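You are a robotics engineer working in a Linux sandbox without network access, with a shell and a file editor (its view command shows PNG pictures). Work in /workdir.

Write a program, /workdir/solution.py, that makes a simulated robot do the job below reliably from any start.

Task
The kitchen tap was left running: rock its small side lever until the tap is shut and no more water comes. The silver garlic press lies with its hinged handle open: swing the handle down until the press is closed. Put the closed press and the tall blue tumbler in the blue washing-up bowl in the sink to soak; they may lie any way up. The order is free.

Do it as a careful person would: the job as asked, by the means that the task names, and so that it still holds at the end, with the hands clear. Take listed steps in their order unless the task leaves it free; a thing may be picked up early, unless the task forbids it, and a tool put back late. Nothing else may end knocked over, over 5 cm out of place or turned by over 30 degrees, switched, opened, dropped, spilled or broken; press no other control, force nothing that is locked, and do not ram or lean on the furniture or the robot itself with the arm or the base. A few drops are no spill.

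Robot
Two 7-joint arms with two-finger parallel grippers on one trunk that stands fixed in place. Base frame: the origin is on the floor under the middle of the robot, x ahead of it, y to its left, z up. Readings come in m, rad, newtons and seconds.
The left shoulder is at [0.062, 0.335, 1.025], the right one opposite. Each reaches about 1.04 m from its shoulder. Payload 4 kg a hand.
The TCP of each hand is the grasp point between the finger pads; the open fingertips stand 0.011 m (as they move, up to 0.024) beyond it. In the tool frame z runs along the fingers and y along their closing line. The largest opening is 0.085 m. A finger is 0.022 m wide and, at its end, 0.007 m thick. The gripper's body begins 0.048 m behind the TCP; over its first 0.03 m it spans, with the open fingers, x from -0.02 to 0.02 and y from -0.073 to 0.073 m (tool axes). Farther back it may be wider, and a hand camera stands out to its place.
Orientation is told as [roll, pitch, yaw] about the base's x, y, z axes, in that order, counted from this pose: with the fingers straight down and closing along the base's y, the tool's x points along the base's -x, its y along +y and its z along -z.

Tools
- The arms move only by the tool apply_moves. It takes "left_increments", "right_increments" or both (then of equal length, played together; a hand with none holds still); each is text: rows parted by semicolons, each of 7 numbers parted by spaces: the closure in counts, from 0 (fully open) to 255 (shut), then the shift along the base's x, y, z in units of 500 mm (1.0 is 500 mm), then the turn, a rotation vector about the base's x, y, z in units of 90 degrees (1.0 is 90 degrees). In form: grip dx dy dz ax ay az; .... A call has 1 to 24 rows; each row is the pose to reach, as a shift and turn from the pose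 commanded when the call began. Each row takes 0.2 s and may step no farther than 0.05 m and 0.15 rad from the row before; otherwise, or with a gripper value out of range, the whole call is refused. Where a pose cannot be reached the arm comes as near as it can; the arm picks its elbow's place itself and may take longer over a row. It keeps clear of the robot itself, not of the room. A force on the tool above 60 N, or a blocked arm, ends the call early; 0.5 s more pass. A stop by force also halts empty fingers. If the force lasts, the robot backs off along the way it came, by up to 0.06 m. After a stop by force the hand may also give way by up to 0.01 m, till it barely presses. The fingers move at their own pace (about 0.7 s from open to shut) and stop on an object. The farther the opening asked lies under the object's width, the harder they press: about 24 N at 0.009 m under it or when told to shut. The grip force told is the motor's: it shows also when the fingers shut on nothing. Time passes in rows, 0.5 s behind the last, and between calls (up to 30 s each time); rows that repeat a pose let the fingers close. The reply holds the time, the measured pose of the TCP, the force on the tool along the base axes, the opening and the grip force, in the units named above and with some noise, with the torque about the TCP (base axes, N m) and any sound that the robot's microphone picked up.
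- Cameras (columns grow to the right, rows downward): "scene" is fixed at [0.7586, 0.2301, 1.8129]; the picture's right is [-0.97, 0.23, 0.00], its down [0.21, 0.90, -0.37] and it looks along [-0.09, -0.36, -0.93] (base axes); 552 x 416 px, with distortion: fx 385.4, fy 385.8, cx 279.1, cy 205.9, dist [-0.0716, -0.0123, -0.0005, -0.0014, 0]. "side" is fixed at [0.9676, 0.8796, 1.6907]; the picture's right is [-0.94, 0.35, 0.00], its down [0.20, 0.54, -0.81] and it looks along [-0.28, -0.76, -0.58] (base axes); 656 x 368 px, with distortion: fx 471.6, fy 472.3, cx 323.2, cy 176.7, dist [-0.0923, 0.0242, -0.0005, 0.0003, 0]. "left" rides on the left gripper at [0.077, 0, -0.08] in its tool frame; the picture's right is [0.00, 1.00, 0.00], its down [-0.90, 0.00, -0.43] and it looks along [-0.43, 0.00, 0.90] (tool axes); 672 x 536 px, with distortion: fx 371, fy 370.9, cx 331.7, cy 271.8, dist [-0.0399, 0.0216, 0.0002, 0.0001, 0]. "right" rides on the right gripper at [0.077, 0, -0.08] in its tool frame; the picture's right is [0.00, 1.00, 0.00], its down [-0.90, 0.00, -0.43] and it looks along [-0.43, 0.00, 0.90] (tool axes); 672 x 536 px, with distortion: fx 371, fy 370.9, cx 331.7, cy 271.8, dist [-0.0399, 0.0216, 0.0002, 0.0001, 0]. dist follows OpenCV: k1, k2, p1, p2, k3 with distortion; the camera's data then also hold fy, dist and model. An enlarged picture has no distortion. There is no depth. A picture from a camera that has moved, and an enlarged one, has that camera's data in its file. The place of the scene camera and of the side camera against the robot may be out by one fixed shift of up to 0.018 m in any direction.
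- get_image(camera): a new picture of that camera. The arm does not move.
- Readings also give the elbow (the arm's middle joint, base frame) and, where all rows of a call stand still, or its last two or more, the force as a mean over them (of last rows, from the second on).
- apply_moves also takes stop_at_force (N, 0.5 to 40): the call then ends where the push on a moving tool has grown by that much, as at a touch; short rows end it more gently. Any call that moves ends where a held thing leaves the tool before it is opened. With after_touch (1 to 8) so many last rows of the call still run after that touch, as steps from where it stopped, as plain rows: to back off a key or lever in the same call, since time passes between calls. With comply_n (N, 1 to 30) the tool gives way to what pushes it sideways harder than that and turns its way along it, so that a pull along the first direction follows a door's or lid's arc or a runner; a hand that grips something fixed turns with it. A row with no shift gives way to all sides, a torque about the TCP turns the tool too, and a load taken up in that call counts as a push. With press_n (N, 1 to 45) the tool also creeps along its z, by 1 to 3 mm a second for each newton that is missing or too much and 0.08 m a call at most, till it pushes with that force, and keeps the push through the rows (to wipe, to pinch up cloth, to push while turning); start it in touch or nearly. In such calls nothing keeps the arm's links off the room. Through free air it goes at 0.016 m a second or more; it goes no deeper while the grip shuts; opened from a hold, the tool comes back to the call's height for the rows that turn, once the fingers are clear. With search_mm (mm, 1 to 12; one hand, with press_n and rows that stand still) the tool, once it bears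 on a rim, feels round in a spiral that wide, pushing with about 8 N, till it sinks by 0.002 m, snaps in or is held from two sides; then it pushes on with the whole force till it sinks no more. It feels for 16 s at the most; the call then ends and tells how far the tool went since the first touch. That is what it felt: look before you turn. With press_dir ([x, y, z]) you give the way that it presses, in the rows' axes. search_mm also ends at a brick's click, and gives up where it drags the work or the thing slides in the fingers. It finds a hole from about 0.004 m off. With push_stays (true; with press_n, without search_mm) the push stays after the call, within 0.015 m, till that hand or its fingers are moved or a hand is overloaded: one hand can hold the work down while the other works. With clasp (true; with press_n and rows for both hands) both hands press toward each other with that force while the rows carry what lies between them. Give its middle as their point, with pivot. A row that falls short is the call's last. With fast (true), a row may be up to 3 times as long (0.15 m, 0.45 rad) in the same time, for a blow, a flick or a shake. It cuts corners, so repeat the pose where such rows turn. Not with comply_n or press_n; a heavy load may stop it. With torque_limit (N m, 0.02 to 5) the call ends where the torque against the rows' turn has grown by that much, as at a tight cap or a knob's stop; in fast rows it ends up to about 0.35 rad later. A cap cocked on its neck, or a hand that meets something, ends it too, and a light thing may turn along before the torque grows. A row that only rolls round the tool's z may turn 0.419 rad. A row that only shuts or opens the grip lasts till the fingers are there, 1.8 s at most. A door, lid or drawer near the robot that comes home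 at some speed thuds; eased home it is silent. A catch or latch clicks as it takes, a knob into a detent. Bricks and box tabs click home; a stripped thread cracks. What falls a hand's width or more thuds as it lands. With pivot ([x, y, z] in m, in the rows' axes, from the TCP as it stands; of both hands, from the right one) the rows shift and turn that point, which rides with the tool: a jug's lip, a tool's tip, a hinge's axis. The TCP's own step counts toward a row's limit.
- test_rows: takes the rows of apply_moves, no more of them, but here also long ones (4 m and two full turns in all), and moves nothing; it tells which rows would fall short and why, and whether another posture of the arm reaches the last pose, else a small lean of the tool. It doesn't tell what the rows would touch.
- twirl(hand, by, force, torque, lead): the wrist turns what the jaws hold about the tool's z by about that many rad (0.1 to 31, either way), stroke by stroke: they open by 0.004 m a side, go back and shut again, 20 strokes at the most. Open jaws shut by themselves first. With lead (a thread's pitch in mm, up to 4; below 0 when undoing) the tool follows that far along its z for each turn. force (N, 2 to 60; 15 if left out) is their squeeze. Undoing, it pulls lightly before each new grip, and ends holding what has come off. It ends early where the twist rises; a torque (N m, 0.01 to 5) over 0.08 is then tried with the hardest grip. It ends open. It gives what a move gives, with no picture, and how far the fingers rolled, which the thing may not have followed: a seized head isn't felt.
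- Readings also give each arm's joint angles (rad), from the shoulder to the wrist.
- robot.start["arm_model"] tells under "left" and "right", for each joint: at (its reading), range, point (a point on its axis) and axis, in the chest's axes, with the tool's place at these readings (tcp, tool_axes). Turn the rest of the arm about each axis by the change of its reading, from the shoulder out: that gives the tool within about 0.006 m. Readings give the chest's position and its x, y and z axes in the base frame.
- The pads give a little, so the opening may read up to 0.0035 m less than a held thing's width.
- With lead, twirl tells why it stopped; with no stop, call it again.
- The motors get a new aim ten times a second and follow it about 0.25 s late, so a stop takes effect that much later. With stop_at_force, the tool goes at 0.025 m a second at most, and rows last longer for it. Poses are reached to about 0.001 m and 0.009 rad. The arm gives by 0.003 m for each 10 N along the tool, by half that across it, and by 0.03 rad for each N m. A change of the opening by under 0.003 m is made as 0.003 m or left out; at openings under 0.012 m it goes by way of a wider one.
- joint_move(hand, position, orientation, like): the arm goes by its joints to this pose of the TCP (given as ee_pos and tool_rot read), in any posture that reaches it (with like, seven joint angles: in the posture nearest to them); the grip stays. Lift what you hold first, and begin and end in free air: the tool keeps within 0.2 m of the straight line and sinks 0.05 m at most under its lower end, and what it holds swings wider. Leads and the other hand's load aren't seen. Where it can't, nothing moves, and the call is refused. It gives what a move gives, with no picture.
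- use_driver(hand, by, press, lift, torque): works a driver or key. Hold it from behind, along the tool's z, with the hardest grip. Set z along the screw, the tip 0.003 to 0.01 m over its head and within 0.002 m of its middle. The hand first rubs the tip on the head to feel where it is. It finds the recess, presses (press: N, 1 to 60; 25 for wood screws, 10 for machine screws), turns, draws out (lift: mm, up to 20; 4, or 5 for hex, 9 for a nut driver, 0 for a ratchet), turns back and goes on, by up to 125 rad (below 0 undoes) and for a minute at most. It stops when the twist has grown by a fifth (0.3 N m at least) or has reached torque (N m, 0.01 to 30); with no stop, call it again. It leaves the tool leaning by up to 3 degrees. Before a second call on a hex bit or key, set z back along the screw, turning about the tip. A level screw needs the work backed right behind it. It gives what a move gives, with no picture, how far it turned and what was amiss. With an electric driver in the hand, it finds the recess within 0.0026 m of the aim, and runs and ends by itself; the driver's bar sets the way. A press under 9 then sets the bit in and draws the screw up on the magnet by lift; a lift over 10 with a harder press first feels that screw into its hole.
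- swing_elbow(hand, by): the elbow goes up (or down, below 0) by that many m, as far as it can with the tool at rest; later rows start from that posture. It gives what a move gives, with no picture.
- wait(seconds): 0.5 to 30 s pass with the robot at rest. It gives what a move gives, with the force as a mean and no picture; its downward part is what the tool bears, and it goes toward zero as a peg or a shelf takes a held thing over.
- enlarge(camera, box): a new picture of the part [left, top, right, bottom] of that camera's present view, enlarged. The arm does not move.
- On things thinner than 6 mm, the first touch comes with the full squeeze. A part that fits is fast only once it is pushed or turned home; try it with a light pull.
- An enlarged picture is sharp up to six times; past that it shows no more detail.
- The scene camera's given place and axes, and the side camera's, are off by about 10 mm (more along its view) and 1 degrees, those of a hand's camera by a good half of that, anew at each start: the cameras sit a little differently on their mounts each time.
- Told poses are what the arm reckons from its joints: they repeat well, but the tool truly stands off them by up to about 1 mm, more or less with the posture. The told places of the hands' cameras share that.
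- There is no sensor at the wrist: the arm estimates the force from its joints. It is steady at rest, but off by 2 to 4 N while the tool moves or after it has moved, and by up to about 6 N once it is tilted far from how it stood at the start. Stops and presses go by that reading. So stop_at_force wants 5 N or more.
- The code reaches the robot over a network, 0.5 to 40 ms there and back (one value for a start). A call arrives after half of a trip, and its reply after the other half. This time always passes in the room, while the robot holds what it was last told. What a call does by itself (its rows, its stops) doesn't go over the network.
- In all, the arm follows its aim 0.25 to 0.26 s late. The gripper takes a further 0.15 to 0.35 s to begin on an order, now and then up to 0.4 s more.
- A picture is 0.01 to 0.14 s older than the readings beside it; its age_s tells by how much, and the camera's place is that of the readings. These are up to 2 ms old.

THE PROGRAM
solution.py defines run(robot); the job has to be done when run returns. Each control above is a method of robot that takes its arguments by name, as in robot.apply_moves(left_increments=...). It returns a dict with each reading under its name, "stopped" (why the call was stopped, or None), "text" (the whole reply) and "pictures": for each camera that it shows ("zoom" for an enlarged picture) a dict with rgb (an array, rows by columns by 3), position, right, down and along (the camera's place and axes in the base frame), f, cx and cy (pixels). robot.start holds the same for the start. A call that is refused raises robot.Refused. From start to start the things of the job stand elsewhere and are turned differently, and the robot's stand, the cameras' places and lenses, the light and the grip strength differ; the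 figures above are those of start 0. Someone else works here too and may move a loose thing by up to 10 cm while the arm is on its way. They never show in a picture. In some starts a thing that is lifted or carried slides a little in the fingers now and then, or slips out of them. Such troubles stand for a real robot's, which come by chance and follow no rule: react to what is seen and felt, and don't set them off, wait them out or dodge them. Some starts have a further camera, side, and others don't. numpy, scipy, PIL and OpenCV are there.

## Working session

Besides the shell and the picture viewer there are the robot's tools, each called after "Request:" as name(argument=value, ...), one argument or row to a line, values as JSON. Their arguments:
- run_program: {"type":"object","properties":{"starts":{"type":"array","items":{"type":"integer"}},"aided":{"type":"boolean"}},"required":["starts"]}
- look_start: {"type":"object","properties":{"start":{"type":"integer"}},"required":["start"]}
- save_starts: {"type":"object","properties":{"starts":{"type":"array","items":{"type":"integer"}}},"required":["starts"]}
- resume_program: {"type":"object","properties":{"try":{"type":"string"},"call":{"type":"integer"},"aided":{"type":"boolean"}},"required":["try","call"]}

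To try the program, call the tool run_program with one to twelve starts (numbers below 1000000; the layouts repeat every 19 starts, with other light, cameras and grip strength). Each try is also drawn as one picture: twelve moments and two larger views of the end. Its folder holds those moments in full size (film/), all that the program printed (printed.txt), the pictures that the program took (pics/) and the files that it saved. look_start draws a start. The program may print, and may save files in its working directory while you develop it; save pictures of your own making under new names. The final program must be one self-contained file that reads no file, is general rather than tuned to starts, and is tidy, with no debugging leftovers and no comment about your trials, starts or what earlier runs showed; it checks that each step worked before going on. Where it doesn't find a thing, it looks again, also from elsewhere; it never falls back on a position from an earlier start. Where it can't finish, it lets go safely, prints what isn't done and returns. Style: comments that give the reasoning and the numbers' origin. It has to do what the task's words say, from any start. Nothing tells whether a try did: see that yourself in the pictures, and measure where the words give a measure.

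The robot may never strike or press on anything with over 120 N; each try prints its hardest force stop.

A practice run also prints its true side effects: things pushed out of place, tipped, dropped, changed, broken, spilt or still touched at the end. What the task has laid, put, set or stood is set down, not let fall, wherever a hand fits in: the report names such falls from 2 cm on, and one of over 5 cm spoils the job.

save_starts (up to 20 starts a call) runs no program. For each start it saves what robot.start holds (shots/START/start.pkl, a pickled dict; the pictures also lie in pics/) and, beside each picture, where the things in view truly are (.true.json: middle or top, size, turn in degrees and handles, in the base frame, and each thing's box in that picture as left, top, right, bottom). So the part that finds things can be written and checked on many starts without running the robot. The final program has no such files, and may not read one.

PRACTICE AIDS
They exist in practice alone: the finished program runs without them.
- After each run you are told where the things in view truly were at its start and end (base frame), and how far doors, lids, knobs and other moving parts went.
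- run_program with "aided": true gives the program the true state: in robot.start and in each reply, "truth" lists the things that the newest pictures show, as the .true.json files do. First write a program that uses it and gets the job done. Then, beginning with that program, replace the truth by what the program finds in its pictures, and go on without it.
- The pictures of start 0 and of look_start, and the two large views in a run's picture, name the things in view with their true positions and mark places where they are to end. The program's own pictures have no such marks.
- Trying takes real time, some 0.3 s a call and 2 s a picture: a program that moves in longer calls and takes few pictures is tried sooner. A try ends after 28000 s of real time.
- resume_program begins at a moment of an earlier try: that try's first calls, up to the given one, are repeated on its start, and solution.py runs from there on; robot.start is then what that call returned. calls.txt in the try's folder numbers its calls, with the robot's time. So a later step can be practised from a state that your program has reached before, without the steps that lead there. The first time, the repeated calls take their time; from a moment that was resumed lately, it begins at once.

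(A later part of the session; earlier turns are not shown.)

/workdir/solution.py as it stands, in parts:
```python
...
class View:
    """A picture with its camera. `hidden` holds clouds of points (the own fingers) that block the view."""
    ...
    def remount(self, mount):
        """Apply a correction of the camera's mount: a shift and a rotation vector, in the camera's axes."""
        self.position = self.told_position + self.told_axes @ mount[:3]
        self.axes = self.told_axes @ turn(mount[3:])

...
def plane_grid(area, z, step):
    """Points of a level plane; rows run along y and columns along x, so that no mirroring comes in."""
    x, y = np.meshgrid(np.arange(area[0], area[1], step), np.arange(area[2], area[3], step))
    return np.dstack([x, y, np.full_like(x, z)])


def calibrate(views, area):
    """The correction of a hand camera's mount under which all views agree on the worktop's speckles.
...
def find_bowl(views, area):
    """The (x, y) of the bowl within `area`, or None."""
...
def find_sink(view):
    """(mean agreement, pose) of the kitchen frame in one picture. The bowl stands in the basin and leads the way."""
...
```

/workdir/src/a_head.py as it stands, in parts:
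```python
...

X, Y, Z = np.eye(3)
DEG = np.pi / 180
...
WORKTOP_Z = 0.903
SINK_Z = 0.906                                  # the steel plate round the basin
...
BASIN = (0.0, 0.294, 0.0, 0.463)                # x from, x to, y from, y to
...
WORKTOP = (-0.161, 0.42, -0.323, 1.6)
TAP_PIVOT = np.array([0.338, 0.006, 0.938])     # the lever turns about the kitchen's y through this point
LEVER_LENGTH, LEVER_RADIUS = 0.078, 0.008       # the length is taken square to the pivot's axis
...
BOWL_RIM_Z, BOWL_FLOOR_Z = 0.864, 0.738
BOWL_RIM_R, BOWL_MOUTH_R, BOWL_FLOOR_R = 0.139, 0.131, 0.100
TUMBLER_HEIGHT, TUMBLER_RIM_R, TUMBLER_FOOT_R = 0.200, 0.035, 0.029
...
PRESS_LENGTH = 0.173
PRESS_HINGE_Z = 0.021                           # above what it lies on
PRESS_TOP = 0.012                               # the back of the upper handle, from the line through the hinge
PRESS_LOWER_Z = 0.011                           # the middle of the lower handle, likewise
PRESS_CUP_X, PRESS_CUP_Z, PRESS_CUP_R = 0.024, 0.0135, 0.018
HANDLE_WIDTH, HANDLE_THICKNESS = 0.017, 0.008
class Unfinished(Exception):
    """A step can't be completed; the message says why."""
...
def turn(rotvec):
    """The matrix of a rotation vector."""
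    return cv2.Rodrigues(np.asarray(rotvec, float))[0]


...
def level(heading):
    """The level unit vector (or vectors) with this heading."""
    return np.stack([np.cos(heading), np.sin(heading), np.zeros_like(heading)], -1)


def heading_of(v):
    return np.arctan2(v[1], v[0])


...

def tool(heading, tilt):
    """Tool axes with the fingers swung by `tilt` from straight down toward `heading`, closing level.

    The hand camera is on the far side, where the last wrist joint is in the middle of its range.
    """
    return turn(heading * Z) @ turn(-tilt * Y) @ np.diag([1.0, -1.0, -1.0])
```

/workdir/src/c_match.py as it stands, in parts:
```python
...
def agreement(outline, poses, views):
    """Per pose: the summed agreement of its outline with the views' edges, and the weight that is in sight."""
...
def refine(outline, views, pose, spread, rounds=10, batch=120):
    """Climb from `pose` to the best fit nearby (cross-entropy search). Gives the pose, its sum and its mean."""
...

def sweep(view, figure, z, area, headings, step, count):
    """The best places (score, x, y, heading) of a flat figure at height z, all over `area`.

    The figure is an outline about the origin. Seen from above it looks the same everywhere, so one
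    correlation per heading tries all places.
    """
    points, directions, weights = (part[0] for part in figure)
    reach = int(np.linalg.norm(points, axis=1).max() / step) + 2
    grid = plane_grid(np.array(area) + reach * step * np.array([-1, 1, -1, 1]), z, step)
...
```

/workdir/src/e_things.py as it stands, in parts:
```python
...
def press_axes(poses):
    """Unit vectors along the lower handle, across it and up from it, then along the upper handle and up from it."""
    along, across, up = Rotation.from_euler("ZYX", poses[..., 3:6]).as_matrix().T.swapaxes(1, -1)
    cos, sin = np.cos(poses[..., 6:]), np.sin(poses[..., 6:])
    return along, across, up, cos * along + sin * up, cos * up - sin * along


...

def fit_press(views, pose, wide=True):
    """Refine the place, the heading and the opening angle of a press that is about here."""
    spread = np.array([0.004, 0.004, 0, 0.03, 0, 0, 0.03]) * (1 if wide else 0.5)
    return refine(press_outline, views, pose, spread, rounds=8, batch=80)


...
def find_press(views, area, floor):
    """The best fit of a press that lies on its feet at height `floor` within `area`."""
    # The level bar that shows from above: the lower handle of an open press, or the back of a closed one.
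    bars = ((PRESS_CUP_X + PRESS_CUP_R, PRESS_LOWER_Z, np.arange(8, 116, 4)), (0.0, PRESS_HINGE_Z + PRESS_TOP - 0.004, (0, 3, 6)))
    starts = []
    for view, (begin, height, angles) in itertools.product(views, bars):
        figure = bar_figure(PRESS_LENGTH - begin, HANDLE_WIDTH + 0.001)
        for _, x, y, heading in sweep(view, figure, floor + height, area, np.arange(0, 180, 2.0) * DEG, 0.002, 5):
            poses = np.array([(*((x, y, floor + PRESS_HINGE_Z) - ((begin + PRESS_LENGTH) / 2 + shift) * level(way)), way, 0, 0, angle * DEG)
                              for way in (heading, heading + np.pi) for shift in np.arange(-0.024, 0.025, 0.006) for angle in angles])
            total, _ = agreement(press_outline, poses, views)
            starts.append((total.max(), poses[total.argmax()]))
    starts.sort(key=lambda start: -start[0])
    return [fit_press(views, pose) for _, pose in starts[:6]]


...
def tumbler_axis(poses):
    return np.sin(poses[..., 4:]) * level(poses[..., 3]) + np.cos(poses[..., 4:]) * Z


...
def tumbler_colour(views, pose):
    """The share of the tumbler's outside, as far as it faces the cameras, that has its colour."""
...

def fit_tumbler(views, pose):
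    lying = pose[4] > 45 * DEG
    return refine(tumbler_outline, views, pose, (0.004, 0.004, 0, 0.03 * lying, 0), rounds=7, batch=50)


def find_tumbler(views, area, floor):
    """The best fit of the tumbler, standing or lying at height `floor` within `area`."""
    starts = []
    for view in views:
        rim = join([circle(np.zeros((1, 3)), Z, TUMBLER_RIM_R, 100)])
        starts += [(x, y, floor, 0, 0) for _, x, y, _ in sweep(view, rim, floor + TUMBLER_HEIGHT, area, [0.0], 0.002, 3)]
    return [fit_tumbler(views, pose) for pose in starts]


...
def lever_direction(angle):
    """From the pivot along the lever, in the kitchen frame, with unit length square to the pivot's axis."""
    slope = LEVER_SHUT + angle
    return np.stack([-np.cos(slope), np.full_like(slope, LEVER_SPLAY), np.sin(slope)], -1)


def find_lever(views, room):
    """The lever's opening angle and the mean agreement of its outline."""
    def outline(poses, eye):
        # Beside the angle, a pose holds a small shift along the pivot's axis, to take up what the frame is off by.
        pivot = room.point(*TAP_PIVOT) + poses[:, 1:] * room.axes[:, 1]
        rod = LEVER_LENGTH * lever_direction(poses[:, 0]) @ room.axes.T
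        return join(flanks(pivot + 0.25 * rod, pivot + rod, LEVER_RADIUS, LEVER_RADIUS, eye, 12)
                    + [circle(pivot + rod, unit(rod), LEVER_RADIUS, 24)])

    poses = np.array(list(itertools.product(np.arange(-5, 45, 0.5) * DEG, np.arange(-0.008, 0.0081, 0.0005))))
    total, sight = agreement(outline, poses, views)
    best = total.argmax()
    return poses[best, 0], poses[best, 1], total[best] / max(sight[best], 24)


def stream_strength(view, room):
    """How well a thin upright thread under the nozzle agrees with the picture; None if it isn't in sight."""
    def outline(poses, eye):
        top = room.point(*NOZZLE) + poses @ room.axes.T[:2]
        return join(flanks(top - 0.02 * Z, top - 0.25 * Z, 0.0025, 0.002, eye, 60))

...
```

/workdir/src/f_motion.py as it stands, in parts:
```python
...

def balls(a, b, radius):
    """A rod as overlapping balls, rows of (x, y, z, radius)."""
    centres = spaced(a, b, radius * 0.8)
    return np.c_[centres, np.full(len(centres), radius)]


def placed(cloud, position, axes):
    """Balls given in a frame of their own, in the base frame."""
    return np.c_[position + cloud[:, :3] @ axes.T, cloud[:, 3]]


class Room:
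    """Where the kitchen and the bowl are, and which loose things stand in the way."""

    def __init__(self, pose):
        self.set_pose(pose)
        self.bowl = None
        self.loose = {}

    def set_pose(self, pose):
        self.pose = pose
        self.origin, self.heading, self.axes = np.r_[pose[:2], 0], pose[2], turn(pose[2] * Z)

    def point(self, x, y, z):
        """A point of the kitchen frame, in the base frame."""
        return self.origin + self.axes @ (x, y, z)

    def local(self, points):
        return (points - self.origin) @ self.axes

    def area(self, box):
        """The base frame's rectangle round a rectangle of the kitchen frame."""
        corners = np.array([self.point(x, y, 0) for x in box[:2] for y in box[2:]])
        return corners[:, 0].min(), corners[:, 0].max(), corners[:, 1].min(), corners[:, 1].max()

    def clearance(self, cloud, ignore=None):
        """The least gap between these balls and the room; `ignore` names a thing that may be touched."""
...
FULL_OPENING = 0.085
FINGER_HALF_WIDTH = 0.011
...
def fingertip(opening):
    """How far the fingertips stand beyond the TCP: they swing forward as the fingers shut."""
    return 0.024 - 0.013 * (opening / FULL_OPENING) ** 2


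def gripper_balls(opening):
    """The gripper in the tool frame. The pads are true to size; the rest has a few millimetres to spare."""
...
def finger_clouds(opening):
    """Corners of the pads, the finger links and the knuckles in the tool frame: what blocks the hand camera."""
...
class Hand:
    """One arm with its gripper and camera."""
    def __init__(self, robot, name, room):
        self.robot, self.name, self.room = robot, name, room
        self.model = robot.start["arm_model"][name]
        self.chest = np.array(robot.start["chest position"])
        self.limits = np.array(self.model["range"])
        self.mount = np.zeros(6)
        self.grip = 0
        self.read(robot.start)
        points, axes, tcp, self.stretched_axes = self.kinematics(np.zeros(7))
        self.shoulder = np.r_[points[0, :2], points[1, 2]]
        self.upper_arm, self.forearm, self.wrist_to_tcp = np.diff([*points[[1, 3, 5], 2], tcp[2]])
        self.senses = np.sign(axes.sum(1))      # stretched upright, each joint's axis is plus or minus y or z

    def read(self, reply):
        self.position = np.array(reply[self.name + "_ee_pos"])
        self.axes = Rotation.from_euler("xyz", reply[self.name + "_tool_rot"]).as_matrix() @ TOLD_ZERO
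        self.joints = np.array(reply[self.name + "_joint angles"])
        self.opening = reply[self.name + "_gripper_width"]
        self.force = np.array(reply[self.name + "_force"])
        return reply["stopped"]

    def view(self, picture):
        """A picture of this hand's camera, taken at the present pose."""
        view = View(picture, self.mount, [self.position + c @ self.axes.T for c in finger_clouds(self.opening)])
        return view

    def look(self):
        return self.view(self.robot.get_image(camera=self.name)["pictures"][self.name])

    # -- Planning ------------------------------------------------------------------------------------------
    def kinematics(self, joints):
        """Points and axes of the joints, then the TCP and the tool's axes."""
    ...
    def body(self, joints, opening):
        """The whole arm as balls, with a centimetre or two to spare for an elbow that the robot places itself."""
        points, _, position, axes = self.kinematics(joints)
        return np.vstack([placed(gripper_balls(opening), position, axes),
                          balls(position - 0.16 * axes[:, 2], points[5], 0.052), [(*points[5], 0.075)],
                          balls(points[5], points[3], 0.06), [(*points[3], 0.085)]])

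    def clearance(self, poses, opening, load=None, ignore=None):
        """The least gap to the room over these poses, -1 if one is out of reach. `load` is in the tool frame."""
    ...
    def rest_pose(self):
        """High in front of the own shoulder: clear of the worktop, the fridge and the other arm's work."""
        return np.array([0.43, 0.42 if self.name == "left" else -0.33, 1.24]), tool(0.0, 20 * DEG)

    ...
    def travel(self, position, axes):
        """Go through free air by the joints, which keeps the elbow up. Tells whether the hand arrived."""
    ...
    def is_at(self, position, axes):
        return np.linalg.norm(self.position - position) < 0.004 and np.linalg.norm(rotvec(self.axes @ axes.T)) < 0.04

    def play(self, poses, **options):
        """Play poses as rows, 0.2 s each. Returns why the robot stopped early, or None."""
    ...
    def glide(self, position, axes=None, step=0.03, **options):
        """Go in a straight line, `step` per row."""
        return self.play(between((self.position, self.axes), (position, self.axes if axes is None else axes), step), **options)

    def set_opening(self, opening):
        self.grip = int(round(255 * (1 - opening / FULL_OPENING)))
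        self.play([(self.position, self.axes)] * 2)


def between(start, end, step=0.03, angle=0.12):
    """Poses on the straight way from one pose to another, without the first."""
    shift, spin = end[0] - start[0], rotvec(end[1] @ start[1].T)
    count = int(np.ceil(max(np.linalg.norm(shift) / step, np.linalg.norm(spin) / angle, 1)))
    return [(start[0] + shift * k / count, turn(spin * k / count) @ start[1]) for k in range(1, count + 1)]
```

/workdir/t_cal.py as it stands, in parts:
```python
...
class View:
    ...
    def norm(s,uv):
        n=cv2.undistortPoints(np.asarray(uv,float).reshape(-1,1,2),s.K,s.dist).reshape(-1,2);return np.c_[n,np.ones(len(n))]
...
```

```bash
cd /workdir && python - <<'EOF'
s=open('src/e_things.py').read()
s=s.replace('''def fit_press(views, pose, wide=True):
    """Refine the place, the heading and the opening angle of a press that is about here."""
    spread = np.array([0.004, 0.004, 0, 0.03, 0, 0, 0.03]) * (1 if wide else 0.5)
    return refine(press_outline, views, pose, spread, rounds=8, batch=80)
''','''def press_balls(pose):
    along, _, up, upper, back = press_axes(pose)
    hinge = pose[:3]
    lower_start, upper_start = hinge + (PRESS_LOWER_Z - PRESS_HINGE_Z) * up, hinge + (PRESS_TOP - HANDLE_THICKNESS / 2) * back
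    return np.vstack([balls(lower_start, lower_start + (PRESS_LENGTH - 0.006) * along, 0.01),
                      balls(upper_start, upper_start + (PRESS_LENGTH - 0.006) * upper, 0.01),
                      [(*(hinge + PRESS_CUP_X * along - 0.003 * up), PRESS_CUP_R)]])


def fit_press(views, pose):
    """The pose of a press that is about here, or None. Speckles and the sink's edges reach a mean of 0.4."""
    pose, total, mean = refine(press_outline, views, pose, (0.004, 0.004, 0, 0.03, 0, 0, 0.03), rounds=8, batch=80)
    note('fit press', pose, round(total), round(mean, 2))  # DEV
    return pose if mean > 0.48 and total > 40 else None
''')
s=s.replace('''    starts.sort(key=lambda start: -start[0])
    return [fit_press(views, pose) for _, pose in starts[:6]]
''','''    starts.sort(key=lambda start: -start[0])
    return best_of(press_outline, [fit_press(views, pose) for _, pose in starts[:4]], views)
''')
s=s.replace('''    """The best fit of a press that lies on its feet at height `floor` within `area`."""''','''    """The pose of a press that lies on its feet at height `floor` within `area`, or None."""''')
s=s.replace('''def fit_tumbler(views, pose):
    lying = pose[4] > 45 * DEG
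    return refine(tumbler_outline, views, pose, (0.004, 0.004, 0, 0.03 * lying, 0), rounds=7, batch=50)
''','''def tumbler_balls(pose):
    axis = tumbler_axis(pose)
    return np.vstack([balls(pose[:3] + TUMBLER_FOOT_R * axis, pose[:3] + 0.1 * axis, TUMBLER_FOOT_R),
                      balls(pose[:3] + 0.1 * axis, pose[:3] + (TUMBLER_HEIGHT - 0.025) * axis, TUMBLER_RIM_R)])


def fit_tumbler(views, pose):
    """The pose of a tumbler that is about here, or None. Mugs and speckles reach a mean of 0.35."""
    lying = pose[4] > 45 * DEG
    pose, total, mean = refine(tumbler_outline, views, np.array(pose), (0.004, 0.004, 0, 0.03 * lying, 0), rounds=7, batch=50)
    note('fit tumbler', pose, round(total), round(mean, 2), round(tumbler_colour(views, pose), 2))  # DEV
    return pose if mean > 0.5 and total > 20 else None
''')
s=s.replace('''    return [fit_tumbler(views, pose) for pose in starts]''','''    fits = [fit_tumbler(views, pose) for pose in starts]
    return best_of(tumbler_outline, [pose for pose in fits if pose is not None and tumbler_colour(views, pose) > 0.5], views)''')
s=s.replace('''"""The best fit of the tumbler, standing or lying at height `floor` within `area`."""''','''"""The pose of the tumbler, standing or lying at height `floor` within `area`, or None."""''')
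s=s.replace('''    """The lever's opening angle and the mean agreement of its outline."""''','''    """The lever's opening angle, or None if it doesn't show."""''')
s=s.replace('''    return poses[best, 0], poses[best, 1], total[best] / max(sight[best], 24)''','''    note('lever', poses[best] * (1 / DEG, 1000), round(total[best] / max(sight[best], 24), 2))  # DEV
    return poses[best, 0] if total[best] / max(sight[best], 24) > 0.55 else None''')
s=s.replace("np.arange(-0.008, 0.0081, 0.0005))))","np.arange(-0.005, 0.0051, 0.0005))))")
open('src/e_things.py','w').write(s)

s=open('src/c_match.py').read()
s=s.replace('''def sweep(view''','''def best_of(outline, poses, views):
    """Of the poses that aren't None, the one that agrees best; None if there is none."""
    poses = np.array([pose for pose in poses if pose is not None])
    return poses[agreement(outline, poses, views)[0].argmax()] if len(poses) else None


def sweep(view''')
open('src/c_match.py','w').write(s)

s=open('src/f_motion.py').read()
blk=s[s.index('def balls('):s.index('class Room')]
s=s.replace(blk,'')
h=open('src/a_head.py').read()
h=h.replace('def tool(heading',blk+'def tool(heading')
h=h.replace('X, Y, Z = np.eye(3)','''np.set_printoptions(precision=4, suppress=True, linewidth=200)  # DEV
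def note(*a): print(*a)  # DEV
X, Y, Z = np.eye(3)''')
open('src/a_head.py','w').write(h)
s=s.replace('''        self.grip = 0
        self.read(robot.start)''','''        self.grip = 0
        self.load = np.zeros((0, 4))            # what the hand holds, as balls in the tool frame
        self.read(robot.start)
        self.first_view = self.view(robot.start["pictures"][name])''')
s=s.replace('''        view = View(picture, self.mount, [self.position + c @ self.axes.T for c in finger_clouds(self.opening)])
        return view
''','''        clouds = finger_clouds(self.opening)
        if len(self.load):
            clouds.append(np.vstack([self.load[:, :3] + 1.3 * self.load[:, 3:] * way for way in (X, -X, Y, -Y)]))
        return View(picture, self.mount, [self.position + cloud @ self.axes.T for cloud in clouds])
''')
s=s.replace('''        return np.vstack([placed(gripper_balls(opening), position, axes),''','''        return np.vstack([placed(np.vstack([gripper_balls(opening), self.load]), position, axes),''')
s=s.replace('''        self.force = np.array(reply[self.name + "_force"])
''','''        self.force = np.array(reply[self.name + "_force"])  # DEV
        note('   t %.1f' % reply['t'], self.name, self.position, 'w %.4f' % self.opening, self.force.round(0), self.joints.round(1), (reply['stopped'] or '')[:50], reply.get('sound', ''))  # DEV
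''')
s=s.replace('''    def look(self):
        return self.view(self.robot.get_image(camera=self.name)["pictures"][self.name])
''','''    def look(self):
        reply = self.robot.get_image(camera=self.name)
        dev_look(self, reply)  # DEV
        return self.view(reply["pictures"][self.name])
''')
open('src/f_motion.py','w').write(s)
EOF
cat > src/g_job.py <<'EOF'
# ---------------------------------------------------------------------------------------------------------
# The job
# ---------------------------------------------------------------------------------------------------------
# Places to look from: the TCP in the kitchen frame, then the tool's heading and tilt in degrees. They are
# above the tumbler and the open press. Within a list they differ in direction, which the calibration needs.
RIGHT_STATIONS = [(-0.13, -0.12, 1.20, 0, 25), (-0.13, -0.04, 1.17, -45, 48), (0.06, -0.02, 1.22, 12, 42),
                  (-0.20, -0.16, 1.20, 25, 48), (-0.10, 0.02, 1.20, 10, 20)]
LEFT_STATIONS = [(-0.17, 0.50, 1.26, 0, 25), (-0.13, 0.33, 1.25, 35, 40), (-0.13, 0.55, 1.25, -45, 45),
                 (-0.16, 0.25, 1.26, -25, 35), (-0.16, 0.68, 1.26, 10, 30)]
TAP_STATIONS = [(0.15, -0.01, 1.11, 5, 46), (0.13, 0.02, 1.09, 10, 52), (0.10, -0.02, 1.17, 12, 44)]

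# Where things are looked for, as rectangles of the kitchen frame.
RIGHT_WORKTOP = (WORKTOP[0], 0.12, WORKTOP[2], 0.25)
LEFT_WORKTOP = (WORKTOP[0], 0.02, -0.05, 0.85)

TOUCH = 7                                       # the arm's force reading wanders by up to 4 N while it moves
ATTEMPTS = 5


class Job:
    def __init__(self, robot):
        self.robot = robot
        self.room = Room(np.zeros(3))
        self.left, self.right = Hand(robot, "left", self.room), Hand(robot, "right", self.room)
        self.press = self.tumbler = None        # their poses as last seen
        # Until they are found, the press and the tumbler may be anywhere along the front of the worktop.

    # -- Looking -------------------------------------------------------------------------------------------
    def look_round(self, hand, stations):
        """A view from each of these stations that the hand can reach."""
        for x, y, z, heading, tilt in stations:
            if hand.travel(self.room.point(x, y, z), tool(self.room.heading + heading * DEG, tilt * DEG)):
                yield hand.look()

    def search(self, hand, stations, find, name, views=()):
        """Look from one station after the other, until `find` gives a pose for the newest views."""
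        views, more = list(views), self.look_round(hand, stations + stations[:2])
        while True:
            pose = find(views) if len(views) > 1 else None
            if pose is not None:
                return pose
            view = next(more, None)
            if view is None:
                raise Unfinished(f"the {name} was not found")
            views = views[-1:] + [view]

    def locate_kitchen(self):
        """The kitchen frame to a few centimetres, which is enough to move about above everything."""
        fixed = [name for name in ("scene", "side") if name in self.robot.start["pictures"]]
        fits = [find_sink(View(self.robot.start["pictures"][name])) for name in fixed]
        for hand in (self.right, self.left, None):
            mean, pose = max(fits, key=lambda fit: fit[0])
            if mean > 0.64:                     # a frame that has slipped by the plate's width reaches 0.63
                self.room.set_pose(pose)
                return
            if hand is None:
                raise Unfinished("the sink was not found")
            hand.glide(hand.position + 0.05 * Z, turn(-25 * DEG * Y) @ hand.axes)
            fits = [find_sink(View(self.robot.get_image(camera=name)["pictures"][name])) for name in fixed]
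            fits.append(find_sink(hand.look()))

    def calibrate_hand(self, hand, stations, area):
        """Find the mount of this hand's camera. Returns the views that were taken for it."""
        views = []
        for view in self.look_round(hand, stations):
            views.append(view)
            mount = calibrate([hand.first_view] + views, self.room.area(area)) if len(views) >= 3 else None
            if mount is not None:
                hand.mount = mount
                note('mount', hand.name, mount * 1000)  # DEV
                for taken in views:
                    taken.remount(mount)
                return views
        raise Unfinished(f"the {hand.name} hand's camera could not be calibrated")

    def survey(self):
        self.locate_kitchen()
        views = self.calibrate_hand(self.right, RIGHT_STATIONS, (WORKTOP[0], 0.15, WORKTOP[2], 0.3))
        starts = [pose for _, pose in map(find_sink, views) if pose is not None] + [self.room.pose]
        pose, _, mean = max((refine(sink_outline, views, start, (0.004, 0.004, 0.008)) for start in starts), key=lambda fit: fit[1])
        note('frame', self.room.pose, pose, mean)  # DEV
        if mean < 0.6:
            raise Unfinished("the sink's edges were not found from close by")
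        self.room.set_pose(pose)
        self.see_bowl(views)
        self.survey_views = views

    def see_bowl(self, views):
        """Note where the bowl is, if these views show it."""
        bowl = find_bowl(views, self.room.area((BASIN[1] / 2 - 0.03, BASIN[1] / 2 + 0.03, 0.11, BASIN[3] - 0.11)))
        note('bowl', bowl)  # DEV
        if bowl is not None:
            if self.room.bowl is not None and self.is_in_bowl(self.press):
                self.set_press(self.press + np.r_[bowl - self.room.bowl, np.zeros(5)])      # it rides along
            self.room.bowl = bowl
        return bowl is not None

    def is_in_bowl(self, pose):
        return pose is not None and pose[2] < BOWL_RIM_Z and np.linalg.norm(pose[:2] - self.room.bowl) < BOWL_MOUTH_R

    def set_press(self, pose):
        self.press, self.room.loose["press"] = pose, press_balls(pose)

    def set_tumbler(self, pose):
        self.tumbler, self.room.loose["tumbler"] = pose, tumbler_balls(pose)

    def search_press(self, views=()):
        def find(views):
            return find_press(views, self.room.area(RIGHT_WORKTOP), WORKTOP_Z)

        self.set_press(self.search(self.right, RIGHT_STATIONS, find, "garlic press", views))

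    def search_tumbler(self, views=()):
        def find(views):
            return find_tumbler(views, self.room.area(LEFT_WORKTOP), WORKTOP_Z)

        self.set_tumbler(self.search(self.left, LEFT_STATIONS, find, "tumbler", views))

    # -- Parts that the steps share ------------------------------------------------------------------------
    def home_in(self, hand, pose, goal, fit, heights):
        """Come down to each of these heights above `goal(pose)`, and follow the thing by what the camera shows.

        Returns the thing's pose as last seen, or None if it is no longer there or something was in the way.
        """
        position, axes = goal(pose)
        if not hand.travel(position + heights[0] * Z, axes):
            return None
        for height in heights:
            for _ in range(3):
                if not hand.is_at(position + height * Z, axes) and hand.glide(position + height * Z, axes, stop_at_force=TOUCH + 3):
                    return None
                pose = fit([hand.look()], pose)
                if pose is None:
                    return None
                position, axes = goal(pose)
                if hand.is_at(position + height * Z, axes):
                    break
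            else:
                return None
        return pose

    def rise(self, hand, z):
        """Straight up to this height, as far as the arm reaches."""
        if hand.position[2] < z:
            hand.glide(np.r_[hand.position[:2], z])

    def grasp(self, hand, width, thing):
        """Shut the fingers, and tell whether they hold something of this width. `thing` names it in the room."""
        hand.set_opening(0.0)
        if abs(hand.opening + 0.001 - width) > 0.005:
            return False
        cloud = self.room.loose.pop(thing)
        hand.load = np.c_[(cloud[:, :3] - hand.position) @ hand.axes, cloud[:, 3]]
        return True

    def release(self, hand, opening):
        hand.set_opening(opening)
        hand.load = np.zeros((0, 4))

    # -- The tap -------------------------------------------------------------------------------------------
    def shut_tap(self):
        """Press the lever down with the shut fingertips. A grip would drag it up again as the arm gives way."""
        hand, room = self.right, self.room
        axes = tool(room.heading + 5 * DEG, 48 * DEG)           # passes between the tap's column and the soap

        def on_lever(angle):
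            # The fingertips' far edge rests on the rod, three quarters of the way out.
            along = lever_direction(angle)
            contact = TAP_PIVOT + 0.06 * along + LEVER_RADIUS * np.array([along[2], 0, -along[0]])
            return room.point(*contact) + axes @ (FINGER_HALF_WIDTH, 0, -fingertip(0.0)), axes

        hand.set_opening(0.0)
        for view in self.look_round(hand, TAP_STATIONS[:1] + TAP_STATIONS * 2):
            angle, stream = find_lever([view], room), stream_strength(view, room)
            note('stream', stream)  # DEV
            if angle is None or stream is None:
                continue
            if angle < 4 * DEG and stream < 0.35:               # running water gives 0.6 or more
                return
            # From 10 degrees short of the lever to 12 past its stop, where the force ends the stroke.
            stroke = [on_lever(a) for a in np.arange(angle + 10 * DEG, -12 * DEG, -2 * DEG)]
            start, station = stroke[0][0], (hand.position, hand.axes)
            if not (hand.glide(start - 0.04 * axes[:, 2], axes) or hand.glide(start, stop_at_force=10)):
                hand.play(stroke[1:], stop_at_force=10)
                hand.glide(start, step=0.015)
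            hand.glide(start - 0.04 * axes[:, 2], step=0.02)
            hand.glide(*station)
        raise Unfinished("the water does not stop")

    # -- The press -----------------------------------------------------------------------------------------
    def close_press(self):
        """Swing the handle down with the shut fingertips; a look afterwards tells whether that worked."""
        hand = self.right

        def on_handle(pose, angle, way, tilt):
            """The tool's pose with the edge of the fingertips on the handle's back."""
            along, _, _, upper, back = press_axes(np.r_[pose[:6], angle])
            axes = tool(pose[3] + way, tilt)
            # A steep handle is pushed near its end, or the end would meet the gripper's body.
            contact = pose[:3] + np.interp(angle, (65 * DEG, 85 * DEG), (0.125, 0.16)) * upper + PRESS_TOP * back
            edge = FINGER_HALF_WIDTH * np.sign(axes[:, 0] @ along)
            return contact - axes @ (edge, 0, fingertip(0.0)), axes

        def stroke(pose, way, tilt):
            # From 12 degrees short of the handle to 3 past shut, where the force ends the stroke.
            return [on_handle(pose, a, way, tilt) for a in np.linspace(pose[6] + 12 * DEG, -3 * DEG, 24)]

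        options = [(way, tilt * DEG * np.cos(way)) for tilt in (0, 15, 30, -10) for way in (0, np.pi)]
        gaps = [min(hand.clearance(stroke(self.press, *option)[::4], 0.0, ignore="press"), 0.02) for option in options]
        note('close gaps', np.array(gaps))  # DEV
        if max(gaps) <= 0:
            raise Unfinished("there is no room to reach the press's handle")
        option = options[np.argmax(gaps)]
        hand.set_opening(0.0)
        pose = self.home_in(hand, self.press, lambda pose: stroke(pose, *option)[0], fit_press, (0.07, 0.0))
        if pose is not None:
            path = stroke(pose, *option)
            hand.play(path, stop_at_force=TOUCH + 2)
            hand.glide(hand.position + 0.02 * Z, step=0.01)
            hand.set_opening(0.05)
            self.rise(hand, pose[2] + 0.17)
            pose = fit_press([hand.look()], np.r_[pose[:6], 0])
        else:
            self.rise(hand, self.press[2] + 0.23)
        return pose

    def press_grip(self, pose, way, tilt):
        """The tool's pose astride both handles at the centre of mass, the fingertips 4 mm above the support."""
        axes = tool(pose[3] + way, tilt)
        middle = pose[:3] + 0.075 * level(pose[3]) + (0.004 - PRESS_HINGE_Z) * Z
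        lowest = fingertip(HANDLE_WIDTH) * np.cos(tilt) + FINGER_HALF_WIDTH * abs(np.sin(tilt))
        return middle + lowest * Z, axes

    def plan_carry(self, hand, start, load, name, targets):
        """A clear way, as low as can be, from a grip at `start` to above one of the targets in the bowl."""
        for lift in (0.02, 0.05, 0.14, 0.23):
            for target in targets:
                z = max(start[0][2], WORKTOP_Z + start[0][2] - placed(load, *start)[:, 2].min() + 0.01) + lift
                first, last = (np.r_[start[0][:2], z], start[1]), (np.r_[target[0][:2], z], target[1])
                if hand.clearance(between(last, (target[0] + 0.02 * Z, target[1]), 0.04), 0.04, load, name) < 0.003:
                    continue
                front = self.room.point(-0.07, self.room.local(last[0])[1] - 0.08 * np.sign((last[0] - first[0])[1]), z)
                for stops in ([first, last], [first, (front, last[1]), last], [first, (front, first[1]), last]):
                    way = [pose for a, b in zip(stops, stops[1:]) for pose in between(a, b)]
                    if hand.clearance([first] + way, 0.04, load, name) > 0.008:
                        return first, way, target
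        return None

    def press_targets(self, grip, way, tilt):
        """Poses of the tool that lay the press on the bowl's floor, right of the middle to leave the tumbler room."""
        height = grip[0][2] - (self.press[2] - PRESS_HINGE_Z)
        for heading in self.room.heading + np.array([20, 35, 5, 50, -10, 65]) * DEG:
            middle = np.r_[self.room.bowl, BOWL_FLOOR_Z + height] - 0.016 * level(heading + 90 * DEG)
            yield middle + (0.075 - 0.084) * np.cos(way) * level(heading), tool(heading, tilt)

    def move_press(self):
        """Take the closed press and lay it in the bowl. Returns its pose as seen afterwards, or None."""
        hand = self.right
        ways = sorted((0, np.pi), key=lambda way: -np.cos(self.press[3] + way - self.room.heading - 20 * DEG))
        for tilt, way in itertools.product(np.array([25, 32, 18, 10]) * DEG, ways):
            grip = self.press_grip(self.press, way, tilt)
            if hand.clearance([(grip[0] + up * Z, grip[1]) for up in (0.11, 0.05, 0.005)], 0.045, ignore="press") > 0.003:
                cloud = self.room.loose["press"]
                load = np.c_[(cloud[:, :3] - grip[0]) @ grip[1], cloud[:, 3]]
                if self.plan_carry(hand, grip, load, "press", list(self.press_targets(grip, way, tilt))):
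                    break
        else:
            raise Unfinished("there is no clear way to take the press to the bowl")
        note('grip', way, tilt / DEG)  # DEV

        hand.set_opening(0.045)
        pose = self.home_in(hand, self.press, lambda pose: self.press_grip(pose, way, tilt), fit_press, (0.11, 0.04))
        if pose is not None:
            self.set_press(pose)
            grip = self.press_grip(pose, way, tilt)
            if not hand.glide(*grip, stop_at_force=TOUCH) and self.grasp(hand, HANDLE_WIDTH, "press"):
                pose = self.carry(hand, lambda: list(self.press_targets(grip, way, tilt)), 0.004)
                if pose is not None:
                    along = level(heading_of(hand.axes[:, 0]) + way)
                    pose = np.r_[(hand.position - 0.075 * along)[:2], BOWL_FLOOR_Z + PRESS_HINGE_Z, heading_of(along), 0, 0, 0]
            else:
                pose = None
        self.release(hand, 0.04)
        self.rise(hand, SINK_Z + 0.06)
        view = hand.look()
        self.rise(hand, SINK_Z + 0.2)
        return None if pose is None else fit_press([view, hand.look()], pose)

    def carry(self, hand, targets, spare):
        """Carry what the hand holds into the bowl and down until it touches. Returns None if it was lost."""
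        plan = self.plan_carry(hand, (hand.position, hand.axes), hand.load, None, targets())
        if plan is None:
            return None
        first, way, target = plan
        if hand.glide(*first, step=0.01) or hand.play(way):
            return None
        for height in (hand.position[2] - target[0][2], 0.08):
            before = self.room.bowl
            self.see_bowl([hand.look()])
            target = target[0] + np.r_[self.room.bowl - before, 0], target[1]
            if hand.glide(np.r_[target[0][:2], hand.position[2]]):
                return None
            stopped = hand.glide(target[0] + (0.08 if height > 0.08 else -0.012) * Z, step=0.01, stop_at_force=TOUCH)
        note('set down', hand.position - target[0])  # DEV
        return target

    def do_press(self):
        for _ in range(2 * ATTEMPTS):
            if self.is_in_bowl(self.press):
                return
            pose = self.close_press() if self.press[6] > 4 * DEG else self.move_press()
            if pose is None:
                self.search_press()
            else:
                self.set_press(pose)
        raise Unfinished("the press could not be brought into the bowl")

    # -- The tumbler ---------------------------------------------------------------------------------------
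    def tumbler_targets(self, grip, tilt):
        """Poses of the tool that stand the tumbler on the bowl's floor, the roomiest place first."""
        spots = plane_grid((-0.06, 0.061, -0.06, 0.061), 0, 0.01).reshape(-1, 3)
        gaps = BOWL_FLOOR_R - np.linalg.norm(spots, axis=1)
        spots = spots + np.r_[self.room.bowl, BOWL_FLOOR_Z + grip[0][2] - self.tumbler[2]]
        if self.is_in_bowl(self.press):
            press = self.room.loose["press"]
            gaps = np.minimum(gaps, (np.linalg.norm(spots[:, None, :2] - press[:, :2], axis=2) - press[:, 3]).min(1))
        return [(spot, tool(self.room.heading + heading * DEG, tilt)) for spot in spots[np.argsort(-gaps)[:8]] for heading in (-15, -35, 0)]

    def move_tumbler(self):
        """Take the tumbler just under its rim and stand it in the bowl. Returns its pose as seen afterwards, or None."""
        hand, tilt = self.left, 35 * DEG
        heading = self.room.heading - 15 * DEG

        def goal(pose):
            # 25 mm under the rim, the pads lie wholly on the wall and the rim still clears the palm.
            return pose[:3] + (TUMBLER_HEIGHT - 0.025) * Z, tool(heading, tilt)

        hand.set_opening(FULL_OPENING)
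        pose = self.home_in(hand, self.tumbler, goal, fit_tumbler, (0.11, 0.048))
        if pose is not None:
            self.set_tumbler(pose)
            grip = goal(pose)
            if not hand.glide(*grip, step=0.015) and self.grasp(hand, 2 * TUMBLER_RIM_R - 0.001, "tumbler"):
                pose = self.carry(hand, lambda: self.tumbler_targets(grip, tilt), 0.004)
                if pose is not None:
                    pose = np.r_[hand.position[:2], BOWL_FLOOR_Z, 0, 0]
            else:
                pose = None
        self.release(hand, FULL_OPENING)
        hand.glide(hand.position + 0.06 * Z, step=0.015)
        hand.glide(hand.position - 0.08 * hand.axes[:, 2])
        return None if pose is None else fit_tumbler([hand.look()], pose)

    def do_tumbler(self):
        for _ in range(ATTEMPTS):
            if self.is_in_bowl(self.tumbler):
                return
            pose = self.move_tumbler()
            if pose is None:
                self.search_tumbler()
            else:
                self.set_tumbler(pose)
        raise Unfinished("the tumbler could not be brought into the bowl")


def run(robot):
    job = Job(robot)
    try:
        job.survey()
        job.search_press(job.survey_views)
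        job.shut_tap()
        job.right.travel(*job.right.rest_pose())
        job.search_tumbler(job.calibrate_hand(job.left, LEFT_STATIONS, (WORKTOP[0], 0.0, -0.1, 0.9)))
        job.left.travel(*job.left.rest_pose())
        job.do_press()
        job.right.travel(*job.right.rest_pose())
        job.do_tumbler()
        job.left.travel(*job.left.rest_pose())
    except Unfinished as reason:
        print("Not done:", reason)
    dev_end(job)  # DEV
EOF
cat > dev_tail.py <<'EOF'


import pickle
LOOKS=[]
def dev_look(hand,reply):
    pic=dict(reply['pictures'][hand.name]);pic['rgb']=cv2.imencode('.png',pic['rgb'])[1]
    tr=[t for t in reply.get('truth',[]) if 'press' in t['name'] or 'tumbler' in t['name'] or 'bowl' in t['name'] or 'tap' in t['name']]
    LOOKS.append((hand.name,pic,hand.position,hand.axes,hand.opening,hand.load,tr))
    note('LOOK',len(LOOKS)-1,hand.name,*['| %s %s %s'%(t['name'].split()[-1],t['centre'],t.get('now',(t.get('yaw'),t.get('tilt')))) for t in tr if 'tap' not in t['name'] or t['now']!=14.0])
def dev_end(job):
    pickle.dump({'looks':LOOKS,'mounts':{h.name:h.mount for h in (job.left,job.right)},'frame':job.room.pose},open('looks.pkl','wb'))
LOG=open('log.txt','w')
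def note(*a): print(*a,file=LOG,flush=True)
EOF
cat > build.sh <<'EOF'
#!/bin/sh
# ./build.sh        development build;  ./build.sh final   without the DEV lines
if [ "$1" = final ]; then cat src/*.py | grep -v '# DEV$' > solution.py; else cat src/*.py dev_tail.py > solution.py; fi
python -c "import ast;ast.parse(open('solution.py').read())" && wc -l solution.py
EOF
chmod +x build.sh; ./build.sh
```

```text
1245 solution.py
```

Request:
run_program(
  starts=[0],
  aided=true,
)

```text
start 0: the program ran to its end; ended at 224 s after 101 calls; force stops 0; side effects: tall tumbler was let fall 5 cm into its place; picture: runs/010_start0/film.png
truly, at the start (base frame, m): kitchen tap middle [0.948, -0.101, 0.965], turned to 14.0 degrees (shut 0.0, open 40.0); garlic press handle middle [0.587, -0.25, 0.988], turned to 59.9 degrees (shut 0.0, open 115.0); garlic press middle [0.549, -0.286, 0.916], turned -47.0 degrees; washing-up bowl middle [0.785, 0.065, 0.798], turned 180.0 degrees; tall tumbler middle [0.548, 0.212, 1.003], turned 176.0 degrees; floral tea towel middle [0.585, -0.522, 1.213], its own corners [[0.584, -0.535, 1.485], [0.655, -0.552, 1.194], [0.596, -0.524, 0.989], [0.491, -0.556, 1.106]], 11% lying open; small pot holder middle [0.576, -0.544, 1.361], its own corners [[0.575, -0.545, 1.424], [0.522, -0.529, 1.361], [0.577, -0.541, 1.301], [0.631, -0.542, 1.363]], 34% lying open
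truly, at the end (base frame, m): kitchen tap middle [0.942, -0.101, 0.958], turned to -0.0 degrees (shut 0.0, open 40.0); garlic press handle middle [0.777, 0.044, 0.764], turned to -0.0 degrees (shut 0.0, open 115.0); garlic press middle [0.79, 0.048, 0.751], turned 109.0 degrees; washing-up bowl middle [0.785, 0.065, 0.798], turned 180.0 degrees; tall tumbler middle [0.776, 0.081, 0.79], turned 107.0 degrees; floral tea towel middle [0.585, -0.522, 1.213], its own corners [[0.584, -0.535, 1.485], [0.655, -0.552, 1.194], [0.596, -0.524, 0.989], [0.491, -0.556, 1.106]], 11% lying open; small pot holder middle [0.576, -0.544, 1.361], its own corners [[0.575, -0.545, 1.424], [0.522, -0.529, 1.361], [0.577, -0.541, 1.301], [0.631, -0.542, 1.363]], 34% lying open; pot holder middle [0.769, -0.532, 1.402], its own corners [[0.769, -0.535, 1.487], [0.708, -0.506, 1.397], [0.772, -0.548, 1.323], [0.821, -0.493, 1.397]], 40% lying open; sponge middle [0.798, -0.382, 1.008]; mug middle [0.717, 0.48, 0.952], turned 140.0 degrees
truly, parts that move: kitchen tap turns from 0 (shut) to 40 (open) degrees: 14 at the start, -0 to 14 on the way, -0 at the end; garlic press handle turns from 0 (shut) to 115 (open) degrees: 59.9 at the start, -0 to 59.9 on the way, -0 at the end; hand soap bottle pump slides from 0 (shut) to 14 (open) mm: -0 at the start, -0 to -0 on the way, -0 at the end; dish soap bottle pump slides from 0 (shut) to 14 (open) mm: -0 at the start, -0 to -0 on the way, -0 at the end
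Not done: the tumbler was not found
```

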